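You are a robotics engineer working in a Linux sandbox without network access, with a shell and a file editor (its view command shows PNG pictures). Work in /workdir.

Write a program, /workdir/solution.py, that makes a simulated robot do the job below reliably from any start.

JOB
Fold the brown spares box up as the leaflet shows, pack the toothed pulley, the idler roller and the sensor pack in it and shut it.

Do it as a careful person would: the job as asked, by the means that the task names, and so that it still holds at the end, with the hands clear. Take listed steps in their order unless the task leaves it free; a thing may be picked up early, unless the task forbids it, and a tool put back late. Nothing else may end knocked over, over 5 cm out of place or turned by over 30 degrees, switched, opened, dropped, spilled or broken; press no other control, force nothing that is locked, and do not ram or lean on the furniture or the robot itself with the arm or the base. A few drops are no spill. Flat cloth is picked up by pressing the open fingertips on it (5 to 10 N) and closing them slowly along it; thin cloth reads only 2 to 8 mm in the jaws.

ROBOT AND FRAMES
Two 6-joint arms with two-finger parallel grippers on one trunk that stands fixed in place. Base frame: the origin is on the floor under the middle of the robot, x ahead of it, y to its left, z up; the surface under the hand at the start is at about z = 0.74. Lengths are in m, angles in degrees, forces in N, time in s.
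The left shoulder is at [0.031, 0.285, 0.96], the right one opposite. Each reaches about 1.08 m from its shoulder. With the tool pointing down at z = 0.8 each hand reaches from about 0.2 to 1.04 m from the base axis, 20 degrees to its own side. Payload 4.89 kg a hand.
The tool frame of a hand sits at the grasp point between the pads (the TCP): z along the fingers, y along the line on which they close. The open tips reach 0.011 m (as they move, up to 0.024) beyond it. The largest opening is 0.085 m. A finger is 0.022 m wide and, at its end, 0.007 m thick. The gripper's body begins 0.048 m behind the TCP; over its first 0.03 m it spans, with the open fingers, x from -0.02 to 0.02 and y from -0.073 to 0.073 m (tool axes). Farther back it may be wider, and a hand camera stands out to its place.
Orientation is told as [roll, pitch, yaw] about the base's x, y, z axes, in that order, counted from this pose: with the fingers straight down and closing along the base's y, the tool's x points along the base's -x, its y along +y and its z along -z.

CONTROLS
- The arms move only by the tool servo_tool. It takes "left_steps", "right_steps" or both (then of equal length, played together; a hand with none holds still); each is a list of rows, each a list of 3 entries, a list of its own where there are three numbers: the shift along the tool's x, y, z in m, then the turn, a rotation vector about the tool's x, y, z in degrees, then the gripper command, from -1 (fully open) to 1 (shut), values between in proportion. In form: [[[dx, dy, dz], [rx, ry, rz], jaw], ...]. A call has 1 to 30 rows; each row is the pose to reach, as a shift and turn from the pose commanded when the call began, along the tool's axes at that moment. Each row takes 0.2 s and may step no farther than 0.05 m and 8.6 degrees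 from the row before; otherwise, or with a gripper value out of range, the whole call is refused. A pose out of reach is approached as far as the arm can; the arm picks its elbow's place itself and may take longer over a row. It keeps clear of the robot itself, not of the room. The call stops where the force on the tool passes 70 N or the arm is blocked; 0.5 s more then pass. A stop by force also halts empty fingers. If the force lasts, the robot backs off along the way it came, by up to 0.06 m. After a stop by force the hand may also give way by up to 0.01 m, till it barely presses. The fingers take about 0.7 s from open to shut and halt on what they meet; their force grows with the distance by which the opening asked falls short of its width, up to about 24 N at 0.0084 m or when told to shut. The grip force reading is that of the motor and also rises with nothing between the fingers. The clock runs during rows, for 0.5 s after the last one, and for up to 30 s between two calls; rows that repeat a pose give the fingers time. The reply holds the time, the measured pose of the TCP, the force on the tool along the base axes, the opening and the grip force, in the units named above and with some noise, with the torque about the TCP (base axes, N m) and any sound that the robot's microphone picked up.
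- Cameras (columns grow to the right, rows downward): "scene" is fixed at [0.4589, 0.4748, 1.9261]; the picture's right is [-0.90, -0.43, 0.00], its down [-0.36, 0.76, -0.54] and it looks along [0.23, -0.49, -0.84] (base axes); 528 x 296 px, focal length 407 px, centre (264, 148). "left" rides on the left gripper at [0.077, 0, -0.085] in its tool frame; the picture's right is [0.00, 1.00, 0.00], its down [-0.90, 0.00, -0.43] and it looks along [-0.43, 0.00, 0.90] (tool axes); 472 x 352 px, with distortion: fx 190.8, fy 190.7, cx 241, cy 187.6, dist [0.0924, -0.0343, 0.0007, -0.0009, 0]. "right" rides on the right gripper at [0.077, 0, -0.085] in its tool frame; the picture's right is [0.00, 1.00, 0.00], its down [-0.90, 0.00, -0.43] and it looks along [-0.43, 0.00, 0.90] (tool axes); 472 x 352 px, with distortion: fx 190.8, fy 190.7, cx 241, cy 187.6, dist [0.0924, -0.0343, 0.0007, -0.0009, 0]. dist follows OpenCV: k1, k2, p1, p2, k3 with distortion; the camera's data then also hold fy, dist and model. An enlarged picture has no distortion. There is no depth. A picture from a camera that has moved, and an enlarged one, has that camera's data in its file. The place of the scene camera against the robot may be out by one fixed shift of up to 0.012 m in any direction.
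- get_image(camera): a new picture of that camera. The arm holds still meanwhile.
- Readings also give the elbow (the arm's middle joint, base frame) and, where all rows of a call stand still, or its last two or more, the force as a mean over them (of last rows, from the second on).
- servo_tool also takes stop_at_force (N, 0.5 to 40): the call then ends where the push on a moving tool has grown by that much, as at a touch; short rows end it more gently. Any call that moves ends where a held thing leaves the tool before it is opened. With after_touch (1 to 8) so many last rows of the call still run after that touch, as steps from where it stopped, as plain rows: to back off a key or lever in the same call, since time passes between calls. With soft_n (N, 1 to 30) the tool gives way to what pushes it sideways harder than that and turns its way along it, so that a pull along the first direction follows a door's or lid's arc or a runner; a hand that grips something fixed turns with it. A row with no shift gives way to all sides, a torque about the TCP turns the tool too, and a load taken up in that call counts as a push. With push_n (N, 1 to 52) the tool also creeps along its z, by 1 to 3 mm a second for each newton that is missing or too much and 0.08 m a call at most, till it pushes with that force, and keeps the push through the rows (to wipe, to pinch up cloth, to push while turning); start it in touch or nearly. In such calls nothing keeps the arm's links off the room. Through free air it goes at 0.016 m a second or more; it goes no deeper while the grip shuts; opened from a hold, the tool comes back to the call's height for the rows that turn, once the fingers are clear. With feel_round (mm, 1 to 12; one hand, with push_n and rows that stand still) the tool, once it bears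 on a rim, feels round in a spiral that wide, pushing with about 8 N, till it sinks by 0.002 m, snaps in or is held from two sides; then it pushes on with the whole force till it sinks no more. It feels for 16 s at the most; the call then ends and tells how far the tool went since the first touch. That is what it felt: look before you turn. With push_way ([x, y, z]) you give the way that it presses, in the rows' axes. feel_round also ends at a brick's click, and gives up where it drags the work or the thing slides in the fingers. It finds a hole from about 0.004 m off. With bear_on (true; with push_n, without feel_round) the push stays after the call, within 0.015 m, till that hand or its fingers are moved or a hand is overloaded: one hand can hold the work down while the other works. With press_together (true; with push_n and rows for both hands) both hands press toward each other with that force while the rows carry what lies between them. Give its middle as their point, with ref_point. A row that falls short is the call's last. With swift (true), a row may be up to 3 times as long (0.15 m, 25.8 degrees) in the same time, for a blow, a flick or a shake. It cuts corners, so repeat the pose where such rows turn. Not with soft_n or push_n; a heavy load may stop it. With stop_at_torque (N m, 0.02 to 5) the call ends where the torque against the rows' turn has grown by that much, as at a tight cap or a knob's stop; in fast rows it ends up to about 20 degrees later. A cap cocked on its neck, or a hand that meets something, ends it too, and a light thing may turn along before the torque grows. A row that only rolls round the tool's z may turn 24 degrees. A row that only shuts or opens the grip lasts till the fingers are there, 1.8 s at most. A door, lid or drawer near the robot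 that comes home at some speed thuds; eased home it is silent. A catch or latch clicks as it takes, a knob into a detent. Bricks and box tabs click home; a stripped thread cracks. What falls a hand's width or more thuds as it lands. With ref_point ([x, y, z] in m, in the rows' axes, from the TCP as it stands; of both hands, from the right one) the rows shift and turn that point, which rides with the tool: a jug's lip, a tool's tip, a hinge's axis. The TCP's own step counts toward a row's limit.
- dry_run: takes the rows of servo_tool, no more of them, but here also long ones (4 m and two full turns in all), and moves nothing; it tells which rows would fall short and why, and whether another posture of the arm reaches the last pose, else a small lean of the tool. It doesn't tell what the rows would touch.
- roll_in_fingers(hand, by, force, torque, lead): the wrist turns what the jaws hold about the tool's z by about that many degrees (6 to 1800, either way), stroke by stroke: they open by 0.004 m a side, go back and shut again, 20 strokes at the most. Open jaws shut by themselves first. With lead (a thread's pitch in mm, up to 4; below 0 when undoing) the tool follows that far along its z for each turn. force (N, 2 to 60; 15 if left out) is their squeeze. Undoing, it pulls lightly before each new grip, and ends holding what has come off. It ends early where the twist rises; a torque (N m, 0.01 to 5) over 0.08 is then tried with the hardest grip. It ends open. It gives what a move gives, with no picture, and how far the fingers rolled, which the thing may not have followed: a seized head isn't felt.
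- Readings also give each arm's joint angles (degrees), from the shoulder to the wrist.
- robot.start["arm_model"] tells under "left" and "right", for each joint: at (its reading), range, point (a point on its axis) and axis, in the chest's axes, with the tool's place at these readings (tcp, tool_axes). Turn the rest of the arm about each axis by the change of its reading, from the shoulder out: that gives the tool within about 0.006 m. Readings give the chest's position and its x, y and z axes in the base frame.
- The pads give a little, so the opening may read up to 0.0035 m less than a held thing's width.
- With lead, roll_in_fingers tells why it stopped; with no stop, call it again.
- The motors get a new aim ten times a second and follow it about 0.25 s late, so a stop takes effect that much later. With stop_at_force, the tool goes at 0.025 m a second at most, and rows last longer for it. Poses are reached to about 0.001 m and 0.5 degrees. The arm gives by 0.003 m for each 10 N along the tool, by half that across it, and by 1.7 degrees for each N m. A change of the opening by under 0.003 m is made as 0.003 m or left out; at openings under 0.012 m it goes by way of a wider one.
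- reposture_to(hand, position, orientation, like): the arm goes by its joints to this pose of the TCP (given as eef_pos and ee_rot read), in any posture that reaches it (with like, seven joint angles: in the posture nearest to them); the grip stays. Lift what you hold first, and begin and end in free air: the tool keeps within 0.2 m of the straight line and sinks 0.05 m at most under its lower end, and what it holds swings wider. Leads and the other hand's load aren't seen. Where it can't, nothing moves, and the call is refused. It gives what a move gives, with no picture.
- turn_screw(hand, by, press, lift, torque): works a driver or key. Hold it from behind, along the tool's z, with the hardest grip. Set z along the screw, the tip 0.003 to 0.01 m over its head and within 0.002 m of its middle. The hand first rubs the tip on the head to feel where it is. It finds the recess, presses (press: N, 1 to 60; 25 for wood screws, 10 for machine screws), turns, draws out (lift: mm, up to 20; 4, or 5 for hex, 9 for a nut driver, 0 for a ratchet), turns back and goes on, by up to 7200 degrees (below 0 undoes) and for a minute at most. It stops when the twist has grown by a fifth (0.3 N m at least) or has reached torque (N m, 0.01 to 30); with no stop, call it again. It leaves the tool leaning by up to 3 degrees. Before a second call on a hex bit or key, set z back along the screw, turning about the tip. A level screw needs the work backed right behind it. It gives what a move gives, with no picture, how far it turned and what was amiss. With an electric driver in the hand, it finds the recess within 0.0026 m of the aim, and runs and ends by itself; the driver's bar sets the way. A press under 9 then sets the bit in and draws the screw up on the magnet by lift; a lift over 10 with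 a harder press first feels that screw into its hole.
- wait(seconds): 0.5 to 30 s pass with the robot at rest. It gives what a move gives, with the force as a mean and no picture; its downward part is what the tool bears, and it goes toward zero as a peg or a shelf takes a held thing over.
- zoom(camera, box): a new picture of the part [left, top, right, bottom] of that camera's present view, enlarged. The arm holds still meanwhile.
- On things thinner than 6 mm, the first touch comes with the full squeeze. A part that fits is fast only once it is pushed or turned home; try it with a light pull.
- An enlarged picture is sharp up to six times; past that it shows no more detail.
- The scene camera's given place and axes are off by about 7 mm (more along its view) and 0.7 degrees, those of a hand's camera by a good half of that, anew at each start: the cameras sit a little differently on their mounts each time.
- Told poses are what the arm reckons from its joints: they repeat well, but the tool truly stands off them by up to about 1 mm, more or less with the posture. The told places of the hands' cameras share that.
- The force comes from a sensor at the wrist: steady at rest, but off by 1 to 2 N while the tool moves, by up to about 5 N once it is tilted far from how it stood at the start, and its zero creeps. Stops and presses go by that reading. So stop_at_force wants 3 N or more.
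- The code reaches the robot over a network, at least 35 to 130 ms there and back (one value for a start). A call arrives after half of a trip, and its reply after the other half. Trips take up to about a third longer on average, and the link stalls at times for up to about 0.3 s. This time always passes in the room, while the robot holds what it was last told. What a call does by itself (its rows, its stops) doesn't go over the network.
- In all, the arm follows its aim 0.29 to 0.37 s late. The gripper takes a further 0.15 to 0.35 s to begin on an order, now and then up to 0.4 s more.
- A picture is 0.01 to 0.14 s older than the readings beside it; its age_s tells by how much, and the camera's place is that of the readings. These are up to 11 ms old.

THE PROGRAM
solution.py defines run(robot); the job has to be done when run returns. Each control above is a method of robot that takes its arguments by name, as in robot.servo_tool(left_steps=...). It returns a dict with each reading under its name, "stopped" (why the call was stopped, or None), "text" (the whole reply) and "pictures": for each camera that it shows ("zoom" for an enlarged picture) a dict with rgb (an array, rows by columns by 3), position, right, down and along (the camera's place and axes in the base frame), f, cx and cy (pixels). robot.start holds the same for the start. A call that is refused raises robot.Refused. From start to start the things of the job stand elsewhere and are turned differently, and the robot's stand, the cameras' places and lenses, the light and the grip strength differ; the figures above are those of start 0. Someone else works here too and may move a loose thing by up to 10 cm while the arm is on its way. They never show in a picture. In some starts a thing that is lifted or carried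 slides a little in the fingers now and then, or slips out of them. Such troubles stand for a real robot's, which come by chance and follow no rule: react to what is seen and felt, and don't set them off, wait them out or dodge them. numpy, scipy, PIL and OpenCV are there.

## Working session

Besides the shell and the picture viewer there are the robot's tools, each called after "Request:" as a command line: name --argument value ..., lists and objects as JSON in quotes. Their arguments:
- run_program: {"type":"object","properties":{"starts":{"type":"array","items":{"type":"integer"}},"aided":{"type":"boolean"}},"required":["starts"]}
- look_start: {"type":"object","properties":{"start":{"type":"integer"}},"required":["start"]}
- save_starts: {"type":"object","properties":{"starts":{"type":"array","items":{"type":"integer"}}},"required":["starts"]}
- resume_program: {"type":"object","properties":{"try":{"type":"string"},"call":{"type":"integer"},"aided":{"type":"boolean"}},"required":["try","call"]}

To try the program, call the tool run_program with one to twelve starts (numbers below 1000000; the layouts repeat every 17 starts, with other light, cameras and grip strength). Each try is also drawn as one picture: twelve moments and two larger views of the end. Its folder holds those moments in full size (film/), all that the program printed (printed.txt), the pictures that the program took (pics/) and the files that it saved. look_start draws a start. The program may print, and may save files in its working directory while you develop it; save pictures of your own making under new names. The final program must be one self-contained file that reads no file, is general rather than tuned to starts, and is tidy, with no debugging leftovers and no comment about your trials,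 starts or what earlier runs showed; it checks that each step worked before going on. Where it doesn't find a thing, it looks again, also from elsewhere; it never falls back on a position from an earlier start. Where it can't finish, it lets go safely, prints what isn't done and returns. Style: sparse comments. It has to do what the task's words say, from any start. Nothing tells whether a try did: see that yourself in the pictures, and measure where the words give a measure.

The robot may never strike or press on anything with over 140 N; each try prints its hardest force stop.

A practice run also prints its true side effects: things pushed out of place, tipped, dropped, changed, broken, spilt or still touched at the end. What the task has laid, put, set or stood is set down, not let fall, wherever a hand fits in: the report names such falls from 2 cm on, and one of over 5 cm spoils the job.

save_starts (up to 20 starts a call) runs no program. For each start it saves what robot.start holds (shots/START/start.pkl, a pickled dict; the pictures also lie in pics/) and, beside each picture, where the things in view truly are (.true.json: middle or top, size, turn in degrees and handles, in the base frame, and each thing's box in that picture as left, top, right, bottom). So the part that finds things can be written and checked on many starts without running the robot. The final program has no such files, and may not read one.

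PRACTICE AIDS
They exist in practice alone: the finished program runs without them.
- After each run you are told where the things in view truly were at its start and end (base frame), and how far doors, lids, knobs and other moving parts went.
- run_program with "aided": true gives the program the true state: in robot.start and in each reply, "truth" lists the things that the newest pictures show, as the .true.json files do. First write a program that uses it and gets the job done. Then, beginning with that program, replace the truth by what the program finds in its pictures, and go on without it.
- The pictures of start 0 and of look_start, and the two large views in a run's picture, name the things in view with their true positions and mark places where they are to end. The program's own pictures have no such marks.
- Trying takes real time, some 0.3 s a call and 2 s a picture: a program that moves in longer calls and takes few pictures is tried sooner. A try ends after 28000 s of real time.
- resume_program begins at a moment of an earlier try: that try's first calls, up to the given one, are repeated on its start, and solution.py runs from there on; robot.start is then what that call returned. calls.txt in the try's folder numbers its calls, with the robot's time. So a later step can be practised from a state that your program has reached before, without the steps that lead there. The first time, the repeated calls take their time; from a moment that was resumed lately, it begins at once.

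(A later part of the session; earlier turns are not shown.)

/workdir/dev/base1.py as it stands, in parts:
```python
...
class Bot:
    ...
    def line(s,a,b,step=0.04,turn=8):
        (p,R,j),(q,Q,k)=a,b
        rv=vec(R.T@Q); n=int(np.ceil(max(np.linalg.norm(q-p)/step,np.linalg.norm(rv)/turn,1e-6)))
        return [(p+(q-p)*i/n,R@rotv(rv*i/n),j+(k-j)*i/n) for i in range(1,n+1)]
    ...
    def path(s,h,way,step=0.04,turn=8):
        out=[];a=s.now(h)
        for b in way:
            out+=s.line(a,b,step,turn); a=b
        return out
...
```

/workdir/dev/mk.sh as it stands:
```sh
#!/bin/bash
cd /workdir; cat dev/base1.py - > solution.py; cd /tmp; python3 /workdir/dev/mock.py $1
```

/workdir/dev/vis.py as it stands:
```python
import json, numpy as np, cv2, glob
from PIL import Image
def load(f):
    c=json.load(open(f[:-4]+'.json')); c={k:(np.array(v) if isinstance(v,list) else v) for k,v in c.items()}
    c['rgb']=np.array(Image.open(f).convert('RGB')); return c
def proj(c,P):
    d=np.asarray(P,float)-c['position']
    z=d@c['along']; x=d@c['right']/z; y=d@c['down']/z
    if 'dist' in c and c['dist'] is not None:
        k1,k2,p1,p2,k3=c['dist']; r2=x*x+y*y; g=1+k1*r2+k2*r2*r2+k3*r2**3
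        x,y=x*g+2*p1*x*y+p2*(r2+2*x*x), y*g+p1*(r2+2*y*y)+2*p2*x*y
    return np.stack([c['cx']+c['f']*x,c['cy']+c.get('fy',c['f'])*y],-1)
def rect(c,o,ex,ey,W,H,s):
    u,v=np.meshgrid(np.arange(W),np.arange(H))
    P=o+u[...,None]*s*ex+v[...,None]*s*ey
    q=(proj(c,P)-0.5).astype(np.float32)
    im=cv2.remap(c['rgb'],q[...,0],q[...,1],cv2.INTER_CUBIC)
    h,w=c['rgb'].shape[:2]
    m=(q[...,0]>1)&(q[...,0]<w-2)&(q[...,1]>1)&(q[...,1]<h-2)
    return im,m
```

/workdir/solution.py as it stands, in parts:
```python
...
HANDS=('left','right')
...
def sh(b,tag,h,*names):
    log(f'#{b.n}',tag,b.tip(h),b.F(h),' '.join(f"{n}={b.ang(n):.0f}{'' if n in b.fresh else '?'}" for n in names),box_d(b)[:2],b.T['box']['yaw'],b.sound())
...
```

View /tmp/m.png

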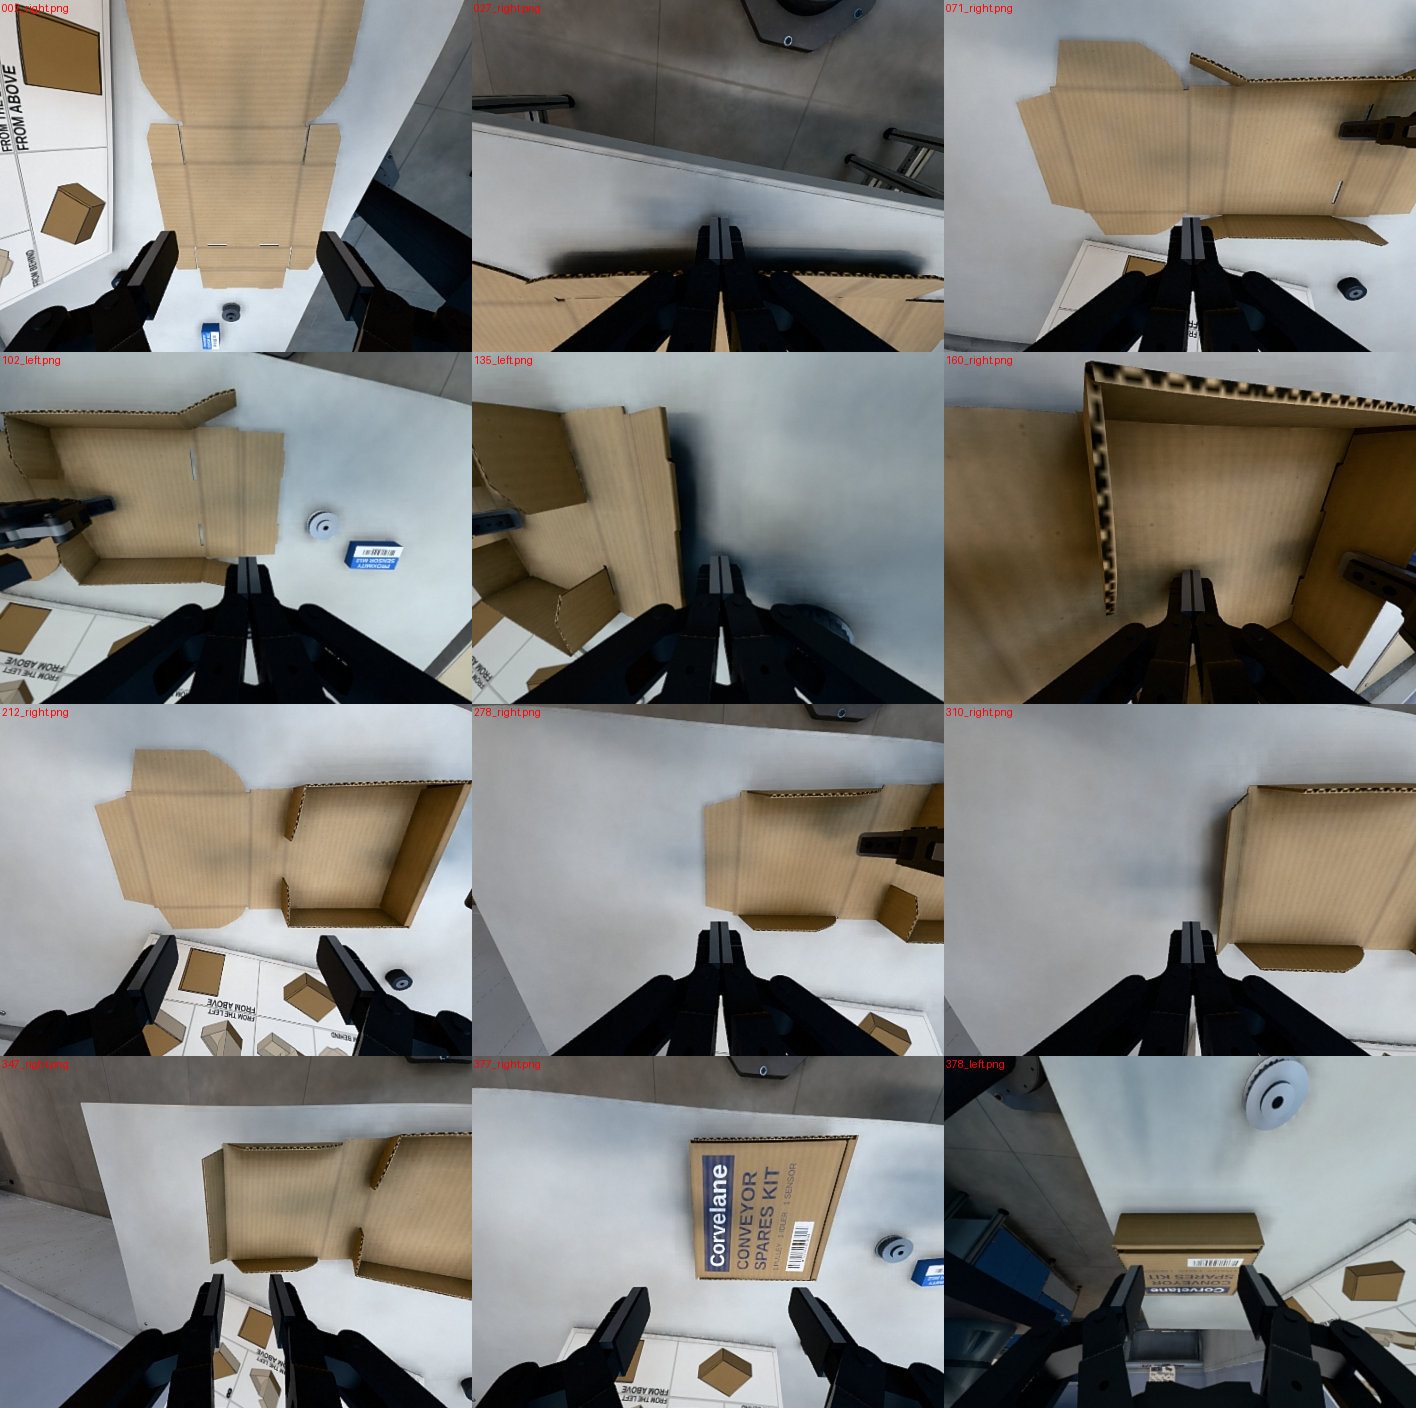

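```bash
cd /workdir; cat > /tmp/l.py <<'E'
import json,numpy as np,pickle
E=[.54,.62,.43,.46,.44,.40,.555,.40,.60,.55,.48,.50,.50,.60,.55,.45,.45]
for i in range(17):
    T={}
    for c in('scene','left','right'):
        for t in json.load(open(f'shots/{i}/pics/000_{c}.true.json'))['things']: T[t['name']]=t
    L=T['leaflet']; a=np.radians(L['yaw']); ex=np.array([np.cos(a),np.sin(a)]); ey=np.array([-ex[1],ex[0]]); c=np.array(L['centre'][:2])
    s=f"{i:2d} e{E[i]:.2f} leaf({c[0]:.2f},{c[1]:.2f},{L['yaw']:.0f}) "
    P=[]
    for n in('toothed pulley','idler roller','sensor pack'):
        p=np.array(T[n]['centre'][:2]); P.append(p); d=np.abs([(p-c)@ex,(p-c)@ey])-[.21,.0965]
        s+=f"{n[:1]}({p[0]:.2f},{p[1]:.2f}) dl{np.linalg.norm(np.maximum(d,0))*1000:.0f} r{np.linalg.norm(p-[.06,.42]):.2f} | "
    s+=f"syaw {(T['sensor pack']['yaw']+90)%180-90:.0f} dmin {min(np.linalg.norm(P[a]-P[a-1]) for a in range(3))*1000:.0f}"
    st=pickle.load(open(f'shots/{i}/start.pkl','rb'))
    print(s, st['left_eef_pos'], st['right_eef_pos'], st['left_ee_rot'][2], st['right_ee_rot'][2],st['chest position'])
E
python3 /tmp/l.py
```

```text
Traceback (most recent call last):
  File "/tmp/l.py", line 7, in <module>
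    L=T['leaflet']; a=np.radians(L['yaw']); ex=np.array([np.cos(a),np.sin(a)]); ey=np.array([-ex[1],ex[0]]); c=np.array(L['centre'][:2])
      ~^^^^^^^^^^^
KeyError: 'leaflet'
```

```bash
cd /workdir; sed -i "s/L=T\['leaflet'\];/L=T.get('leaflet',{'centre':[9,9],'yaw':0});/" /tmp/l.py; python3 /tmp/l.py
```

```text
 0 e0.54 leaf(9.00,9.00,0) t(0.95,0.06) dl11822 r0.96 | i(0.76,0.15) dl11873 r0.75 | s(0.67,0.05) dl12015 r0.71 | syaw -47 dmin 142 [0.5299, 0.1833, 1.0711] [0.5528, -0.3191, 0.9786] 0.0 0.1 [0.0001, 0.0, 0.96]
 1 e0.62 leaf(9.00,9.00,0) t(0.78,0.28) dl11770 r0.73 | i(0.74,0.14) dl11903 r0.74 | s(0.86,0.22) dl11756 r0.82 | syaw 6 dmin 99 [0.5463, 0.2359, 1.0142] [0.5603, -0.2506, 1.0218] 0.0 0.0 [-0.0, -0.0001, 0.96]
 2 e0.43 leaf(9.00,9.00,0) t(0.70,0.25) dl11845 r0.67 | i(0.58,0.24) dl11929 r0.55 | s(0.84,0.14) dl11826 r0.83 | syaw -84 dmin 120 [0.6276, 0.2765, 0.9771] [0.6657, -0.2395, 1.0453] 0.0 -0.1 [0.0002, -0.0001, 0.9601]
 3 e0.46 leaf(0.95,-0.23,-95) t(0.62,0.12) dl284 r0.64 | i(0.85,0.05) dl70 r0.88 | s(0.66,0.21) dl312 r0.64 | syaw -80 dmin 97 [0.671, 0.3372, 1.0815] [0.6603, -0.2242, 1.0593] 0.0 0.0 [-0.0001, -0.0, 0.96]
 4 e0.44 leaf(9.00,9.00,0) t(0.62,0.20) dl11939 r0.60 | i(0.72,0.26) dl11825 r0.68 | s(0.53,0.26) dl11959 r0.49 | syaw 82 dmin 113 [0.6333, 0.2868, 1.0511] [0.525, -0.1954, 1.0498] 0.0 0.1 [0.0, -0.0001, 0.9601]
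 5 e0.40 leaf(9.00,9.00,0) t(0.52,0.23) dl11986 r0.50 | i(0.61,0.19) dl11953 r0.59 | s(0.71,0.12) dl11932 r0.72 | syaw 50 dmin 93 [0.5992, 0.2832, 0.9741] [0.6364, -0.226, 0.9942] 0.0 -0.1 [-0.0002, 0.0001, 0.9601]
 6 e0.56 leaf(9.00,9.00,0) t(0.81,0.15) dl11844 r0.80 | i(0.64,0.10) dl12002 r0.66 | s(0.88,0.06) dl11867 r0.90 | syaw 70 dmin 116 [0.5394, 0.1528, 1.0343] [0.5542, -0.2494, 1.0351] 0.0 0.0 [0.0002, -0.0001, 0.96]
 7 e0.40 leaf(9.00,9.00,0) t(0.48,0.17) dl12053 r0.49 | i(0.55,0.09) dl12066 r0.58 | s(0.58,0.21) dl11954 r0.56 | syaw -27 dmin 101 [0.6378, 0.3482, 1.0356] [0.5857, -0.226, 1.0802] -0.1 0.0 [-0.0, 0.0, 0.9601]
 8 e0.60 leaf(9.00,9.00,0) t(0.72,0.23) dl11848 r0.69 | i(1.00,0.29) dl11612 r0.95 | s(0.89,0.19) dl11763 r0.86 | syaw 37 dmin 152 [0.6994, 0.3441, 0.9932] [0.6176, -0.1659, 1.016] 0.1 0.0 [0.0001, -0.0001, 0.96]
 9 e0.55 leaf(9.00,9.00,0) t(0.69,0.09) dl11968 r0.71 | i(0.72,0.26) dl11827 r0.68 | s(0.81,0.23) dl11785 r0.77 | syaw -31 dmin 85 [0.6828, 0.3013, 1.04] [0.5425, -0.278, 1.057] 0.1 0.0 [0.0002, 0.0001, 0.96]
10 e0.48 leaf(9.00,9.00,0) t(0.57,0.05) dl12085 r0.63 | i(0.69,0.11) dl11953 r0.70 | s(0.83,0.02) dl11931 r0.87 | syaw -1 dmin 139 [0.7029, 0.2304, 1.0076] [0.6438, -0.3801, 1.081] 0.1 0.0 [0.0, -0.0001, 0.96]
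11 e0.50 leaf(9.00,9.00,0) t(0.71,0.11) dl11940 r0.72 | i(0.62,0.17) dl11964 r0.61 | s(0.84,0.11) dl11856 r0.84 | syaw 6 dmin 107 [0.6279, 0.3233, 1.0718] [0.5089, -0.2345, 1.0793] -0.1 0.0 [0.0, -0.0001, 0.9599]
12 e0.50 leaf(9.00,9.00,0) t(0.55,0.14) dl12027 r0.57 | i(0.71,0.12) dl11933 r0.72 | s(0.73,0.27) dl11810 r0.69 | syaw 29 dmin 151 [0.5195, 0.2091, 1.0657] [0.6309, -0.346, 1.0673] 0.0 0.0 [-0.0001, 0.0, 0.9601]
13 e0.60 leaf(9.00,9.00,0) t(0.87,0.08) dl11856 r0.88 | i(0.76,0.17) dl11862 r0.74 | s(0.71,-0.01) dl12032 r0.78 | syaw -33 dmin 147 [0.6127, 0.1901, 1.0285] [0.6642, -0.3706, 1.0088] 0.2 0.1 [-0.0001, -0.0001, 0.9599]
14 e0.55 leaf(9.00,9.00,0) t(0.79,0.24) dl11794 r0.75 | i(0.79,0.08) dl11909 r0.81 | s(0.98,0.20) dl11695 r0.94 | syaw 24 dmin 156 [0.5694, 0.2527, 1.079] [0.5358, -0.1643, 1.0791] 0.0 0.0 [-0.0, 0.0, 0.9601]
15 e0.45 leaf(9.00,9.00,0) t(0.67,0.23) dl11883 r0.64 | i(0.58,0.18) dl11981 r0.57 | s(0.73,0.31) dl11777 r0.68 | syaw -44 dmin 103 [0.6418, 0.3712, 1.0744] [0.5536, -0.087, 1.0497] -0.1 0.1 [-0.0001, -0.0002, 0.9599]
16 e0.45 leaf(0.99,-0.17,-85) t(0.56,0.09) dl316 r0.60 | i(0.73,0.14) dl183 r0.73 | s(0.65,0.13) dl247 r0.66 | syaw 2 dmin 84 [0.5405, 0.1486, 1.0582] [0.7057, -0.3314, 0.9836] 0.1 0.0 [0.0001, -0.0, 0.9598]
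```

```bash
cd /workdir; cat > /tmp/o.py <<'E'
import sys; sys.path.insert(0,'/workdir/dev')
from vis import *
ims=[]
for i in range(17):
    c=load(f'shots/{i}/pics/000_scene.png')
    im,m=rect(c,np.array([1.3,0.7,0.74]),np.array([0,-1.,0]),np.array([-1.,0,0]),380,250,0.004)
    im=np.ascontiguousarray(im)
    for x in (0.4,0.6,0.8,1.0,1.2): cv2.line(im,(0,int((1.3-x)/.004)),(8,int((1.3-x)/.004)),(255,0,0))
    for y in np.arange(-.8,.7,.2): cv2.line(im,(int((.7-y)/.004),242),(int((.7-y)/.004),250),(255,0,0))
    cv2.putText(im,str(i),(10,20),0,0.6,(255,0,0),2); ims.append(im)
ims+= [np.zeros_like(im)]*3
Image.fromarray(np.vstack([np.hstack(ims[k:k+4]) for k in range(0,20,4)])).save('/tmp/m.png')
E
python3 /tmp/o.py
```

```text
(no output)
```

View /tmp/m.png

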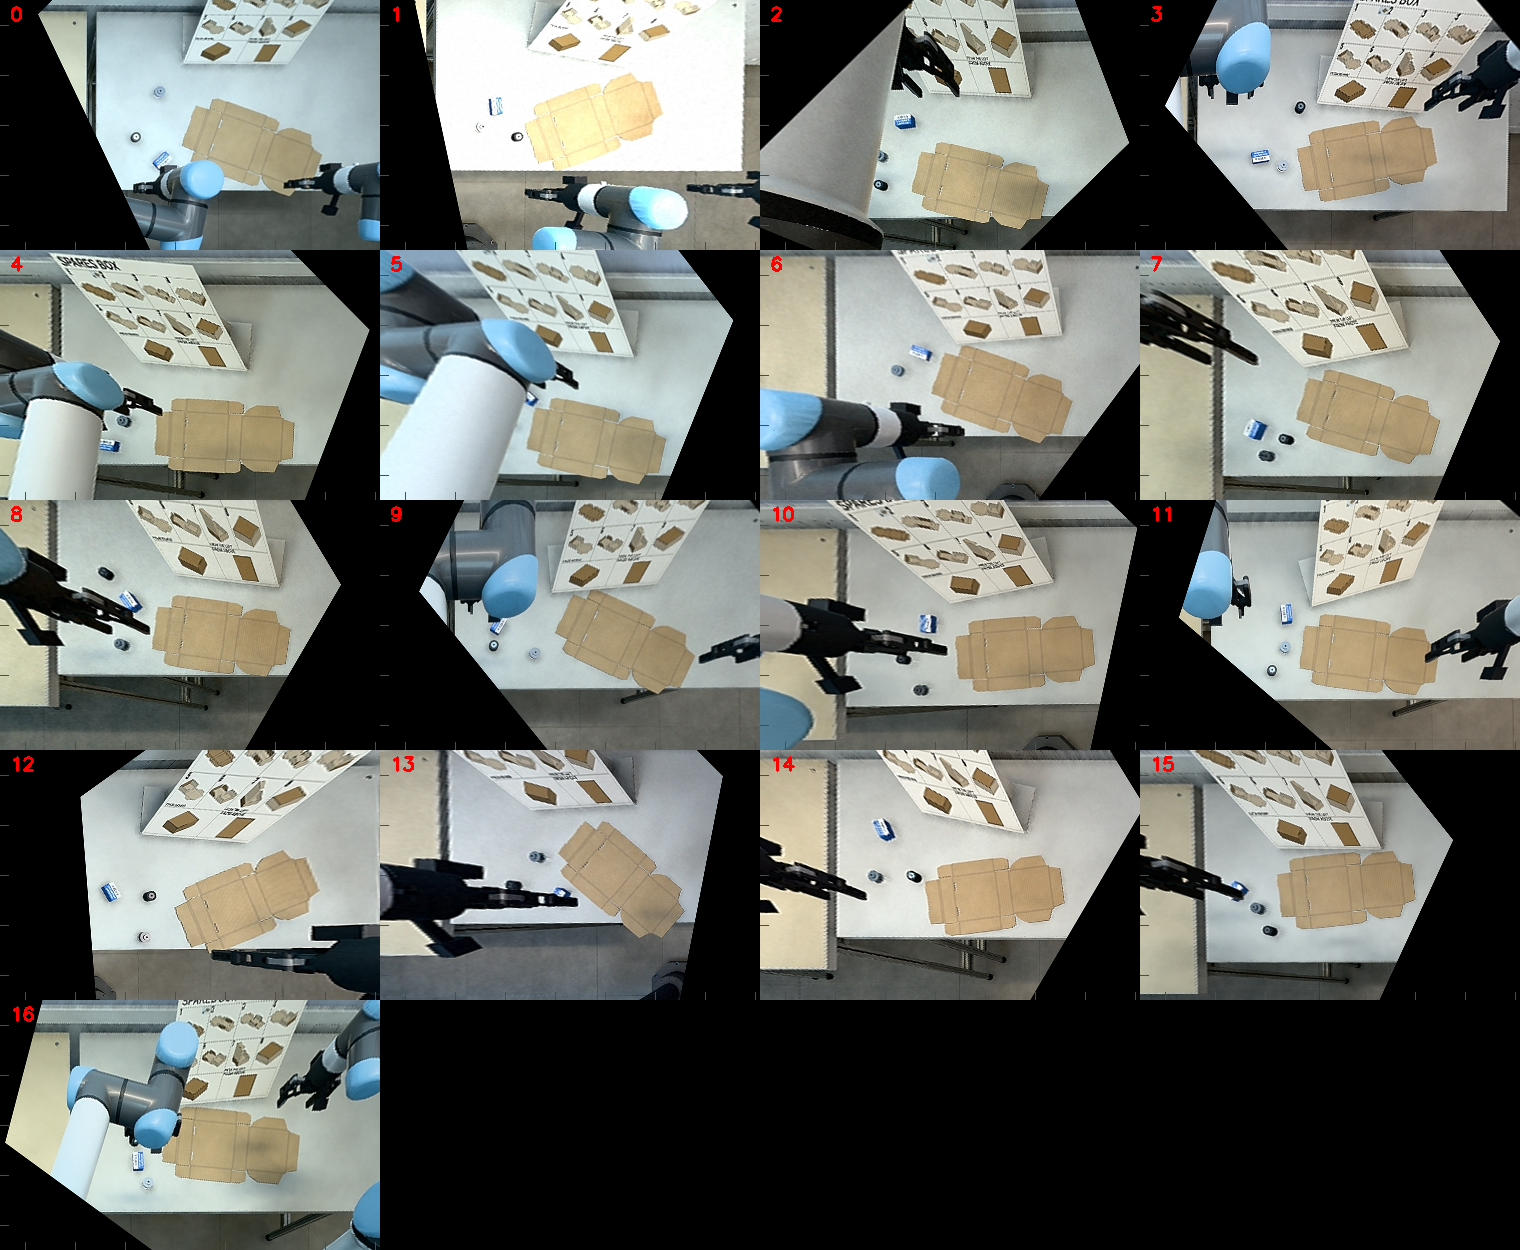

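```bash
cd /workdir
cat > dev/p1_core.py <<'E'
"""Fold the spares box, pack the pulley, the roller and the sensor pack in it, and shut it.

Lengths are in mm and angles in degrees. The box frame has its origin on the table under the
middle of the box's floor, Y toward the front wall and X toward the far side.
"""
from collections import namedtuple

import cv2
import numpy as np
from scipy.optimize import least_squares
from scipy.spatial.transform import Rotation

LEFT, RIGHT = HANDS = ('left', 'right')
UP = np.array([0, 0, 1.0])
TOOL_DOWN = np.diag([-1.0, 1, -1])
OPEN = 85
ARM_BASE = {LEFT: np.array([60, 420]), RIGHT: np.array([60, -420])}
WRIST_REACH, WRIST_TO_TIP = 895, 266

Pose = namedtuple('Pose', 'place axes gap')


class Failed(Exception):
    """A step could not be done."""


class Blocked(Exception):
    """A move ended early against something."""


def vec(*values):
    return np.array(values, float)


def sin(angle):
    return np.sin(np.radians(angle))


def cos(angle):
    return np.cos(np.radians(angle))


def polar(length, angle):
    return length * vec(cos(angle), sin(angle))


def turn(rotvec):
    return Rotation.from_rotvec(np.asarray(rotvec, float), degrees=True).as_matrix()


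def rotvec_of(matrix):
    return Rotation.from_matrix(matrix).as_rotvec(degrees=True)


def wrap(angle, period=360):
    return (angle + period / 2) % period - period / 2


def finger_reach(gap):
    return np.interp(gap, [0, 21, 42.5, 64, 85], [24, 23.7, 21.5, 17.5, 11])


class Frame:
    """A level frame on the table, in which poses of the hands are given."""

    def __init__(self, x, y, z, yaw=0.0):
        self.origin, self.yaw, self.axes = vec(x, y, z), yaw, turn(yaw * UP)

    def world(self, points):
        return np.asarray(points, float) @ self.axes.T + self.origin

    def local(self, points):
        return (np.asarray(points, float) - self.origin) @ self.axes

    def pose(self, tip, yaw=0, lean=(0, 0), gap=0, at=(0, 0)):
        """The pose that puts the point `at` (tool x, y) of the fingertips on `tip`.

        The top of the hand leans toward X and Y by the angles in `lean`.
        """
        axes = self.axes @ turn((-lean[1], lean[0], 0)) @ turn(yaw * UP) @ TOOL_DOWN
        return Pose(self.world(tip) - axes @ vec(*at, finger_reach(gap)), axes, gap)

    def reaching(self, hand, tip, lean=(0, 0)):
        """`lean`, increased toward the shoulder until the arm reaches `tip`."""
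        base = self.local((*ARM_BASE[hand], 0))[:2]
        lean = vec(*lean)
        for _ in range(45):
            wrist = vec(*tip[:2]) + WRIST_TO_TIP * (turn((-lean[1], lean[0], 0)) @ UP)[:2]
            distance = np.linalg.norm(base - wrist)
            if distance <= WRIST_REACH:
                break
            lean += (base - wrist) / distance
        return lean


class Arms:
    """Moves the hands along straight lines between absolute poses."""

    def __init__(self, robot):
        self.robot, self.state, self.heard = robot, dict(robot.start), ''
        self.aim = {hand: self.measured(hand)._replace(gap=min(self.gap(hand), OPEN)) for hand in HANDS}

    def call(self, control, **arguments):
        reply = getattr(self.robot, control)(**arguments)
        self.state.update(reply)
        self.heard += str(reply.get('heard') or '')
        return reply

    def gap(self, hand):
        return 1000 * self.state[hand + '_opening']

    def force(self, hand):
        return vec(*self.state[hand + '_contact_force'])

    def measured(self, hand):
        axes = Rotation.from_euler('xyz', self.state[hand + '_ee_rot'], degrees=True).as_matrix()
        return Pose(1000 * vec(*self.state[hand + '_eef_pos']), axes @ TOOL_DOWN, self.gap(hand))

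    def tip(self, hand):
        place, axes, _ = self.measured(hand)
        return place + axes[:, 2] * finger_reach(self.aim[hand].gap)

    def sync(self, hand):
        self.aim[hand] = self.measured(hand)._replace(gap=self.aim[hand].gap)

    def settle(self, *hands):
        """Let hands in free air come to rest, and go on from where they truly are."""
        self.wait(0.5)
        for hand in hands:
            self.sync(hand)

    def wait(self, seconds):
        self.call('wait', seconds=seconds)

    def path(self, hand, poses, step):
        rows, last = [], self.aim[hand]
        for pose in poses:
            shift, twist = pose.place - last.place, rotvec_of(last.axes.T @ pose.axes)
            count = int(np.ceil(max(np.linalg.norm(shift) / step, np.linalg.norm(twist) / 8, 1e-6)))
            rows += [Pose(last.place + shift * t, last.axes @ turn(twist * t), last.gap + (pose.gap - last.gap) * t)
                     for t in np.arange(1, count + 1) / count]
            last = pose
        return rows

    def send(self, rows, **options):
        steps = {}
        for hand, poses in rows.items():
            place, axes, _ = self.aim[hand]
            steps[hand + '_steps'] = [[(axes.T @ (pose.place - place) / 1000).tolist(),
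                                       rotvec_of(axes.T @ pose.axes).tolist(),
                                       float(np.clip(1 - 2 * pose.gap / OPEN, -1, 1))] for pose in poses]
            self.aim[hand] = poses[-1]
        stopped = self.call('servo_tool', **steps, **options)['stopped']
        if stopped or 'push_n' in options:
            for hand in rows:
                self.sync(hand)
        return stopped

    def move(self, ways, step=40):
        """Move each hand in `ways` through its poses, `step` mm a row at most."""
        paths = {hand: self.path(hand, poses, step) for hand, poses in ways.items()}
        count = max(map(len, paths.values()))
        paths = {hand: rows + rows[-1:] * (count - len(rows)) for hand, rows in paths.items()}
        for first in range(0, count, 30):
            rows = {hand: path[first:first + 30] for hand, path in paths.items()}
            for _ in range(5):
                stopped = self.send(rows)
                # Card that springs from between the fingers ends a call without any harm.
                if not stopped or 'held thing' not in stopped:
                    break
                rows = {hand: self.path(hand, self.remaining(hand, poses), step) for hand, poses in rows.items()}
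                rows = {hand: (poses + poses[-1:] * 30)[:min(30, max(map(len, rows.values())))]
                        for hand, poses in rows.items()}
            if stopped:
                raise Blocked(stopped)

    def remaining(self, hand, poses):
        now = self.measured(hand)
        misses = [np.linalg.norm(pose.place - now.place) + abs(pose.gap - now.gap) / 4 for pose in poses]
        return poses[min(int(np.argmin(misses)) + 1, len(poses) - 1):]

    def go(self, hand, *poses, step=40):
        self.move({hand: poses}, step)

    def shift(self, hand, by, step=40):
        self.go(hand, self.aim[hand]._replace(place=self.aim[hand].place + by), step=step)

    def grip(self, hand, gap):
        self.go(hand, self.aim[hand]._replace(gap=gap))

    def press(self, hand, way, force, by=(0, 0, 0), rows=3, keep=False):
        """Push along `way` with `force` while shifting `by`; `keep` holds the push afterwards."""
        start = self.aim[hand]
        poses = [start._replace(place=start.place + vec(*by) * t) for t in np.arange(1, rows + 1) / rows]
        options = {'bear_on': True} if keep else {}
        way = start.axes.T @ way / np.linalg.norm(way)
        stopped = self.send({hand: poses}, push_n=float(force), push_way=way.tolist(), **options)
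        if stopped and 'held thing' not in stopped:
            raise Blocked(stopped)

    def touch(self, hand, by, force=4, step=2):
        """Move slowly by `by` until the hand meets something; tells whether it did."""
        start = self.aim[hand]
        rows = self.path(hand, [start._replace(place=start.place + by)], step)
        return any(self.send({hand: rows[first:first + 30]}, stop_at_force=force)
                   for first in range(0, len(rows), 30))
E
cat > /tmp/r.py <<'E'

import json
def run(robot):
    a=Arms(robot); T={}; out=[]
    def shot(cam,tag):
        r=a.call('get_image',camera=cam)
        for t in r.get('truth',[]): T[t['name']]=t
        out.append((tag,cam,r['pictures'][cam],dict(T)))
    for t in robot.start['truth']: T[t['name']]=t
    W=Frame(0,0,740)
    a.move({h:[W.pose((*a.tip(h)[:2],380),gap=85),W.pose((600,y,400),gap=85)] for h,y in((LEFT,180),(RIGHT,-220))})
    a.settle(*HANDS)
    for c in('left','right','scene'): shot(c,'survey')
    t=T['brown spares box']; box=Frame(t['centre'][0]*1000,t['centre'][1]*1000,740,t['yaw']+180)
    rest={LEFT:W.pose((560,330,290),gap=85),RIGHT:W.pose((560,-480,290),gap=85)}
    a.move({h:[rest[h]] for h in HANDS})
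    for h,Y in((RIGHT,-80),(LEFT,40)):
        x,y,_=box.world((0,Y,0)); x=min(x,box.origin[0]-40)
        for yaw,z,dy in((0,290,0),(90,220,0),(0,140,0),(-90,220,0)):
            a.go(h,W.pose((x,y+dy,z),yaw,W.reaching(h,(x,y+dy)),85)); a.settle(h); shot(h,'cal')
        a.go(h,W.pose((x,y,290),0,W.reaching(h,(x,y)),85))
        if h==RIGHT: a.go(h,rest[h])
    for n in('toothed pulley','idler roller','sensor pack'):
        x,y=np.array(T[n]['centre'][:2])*1000
        a.go(LEFT,W.pose((x-20,y+20,150),0,W.reaching(LEFT,(x-20,y+20)),85)); a.settle(LEFT); shot(LEFT,n)
    import pickle; pickle.dump(out,open('views.pkl','wb'))
E
cat dev/p1_core.py /tmp/r.py > solution.py; cd /tmp; python3 /workdir/dev/mock.py 13
```

```text
mock ok 16 calls 40 s
```

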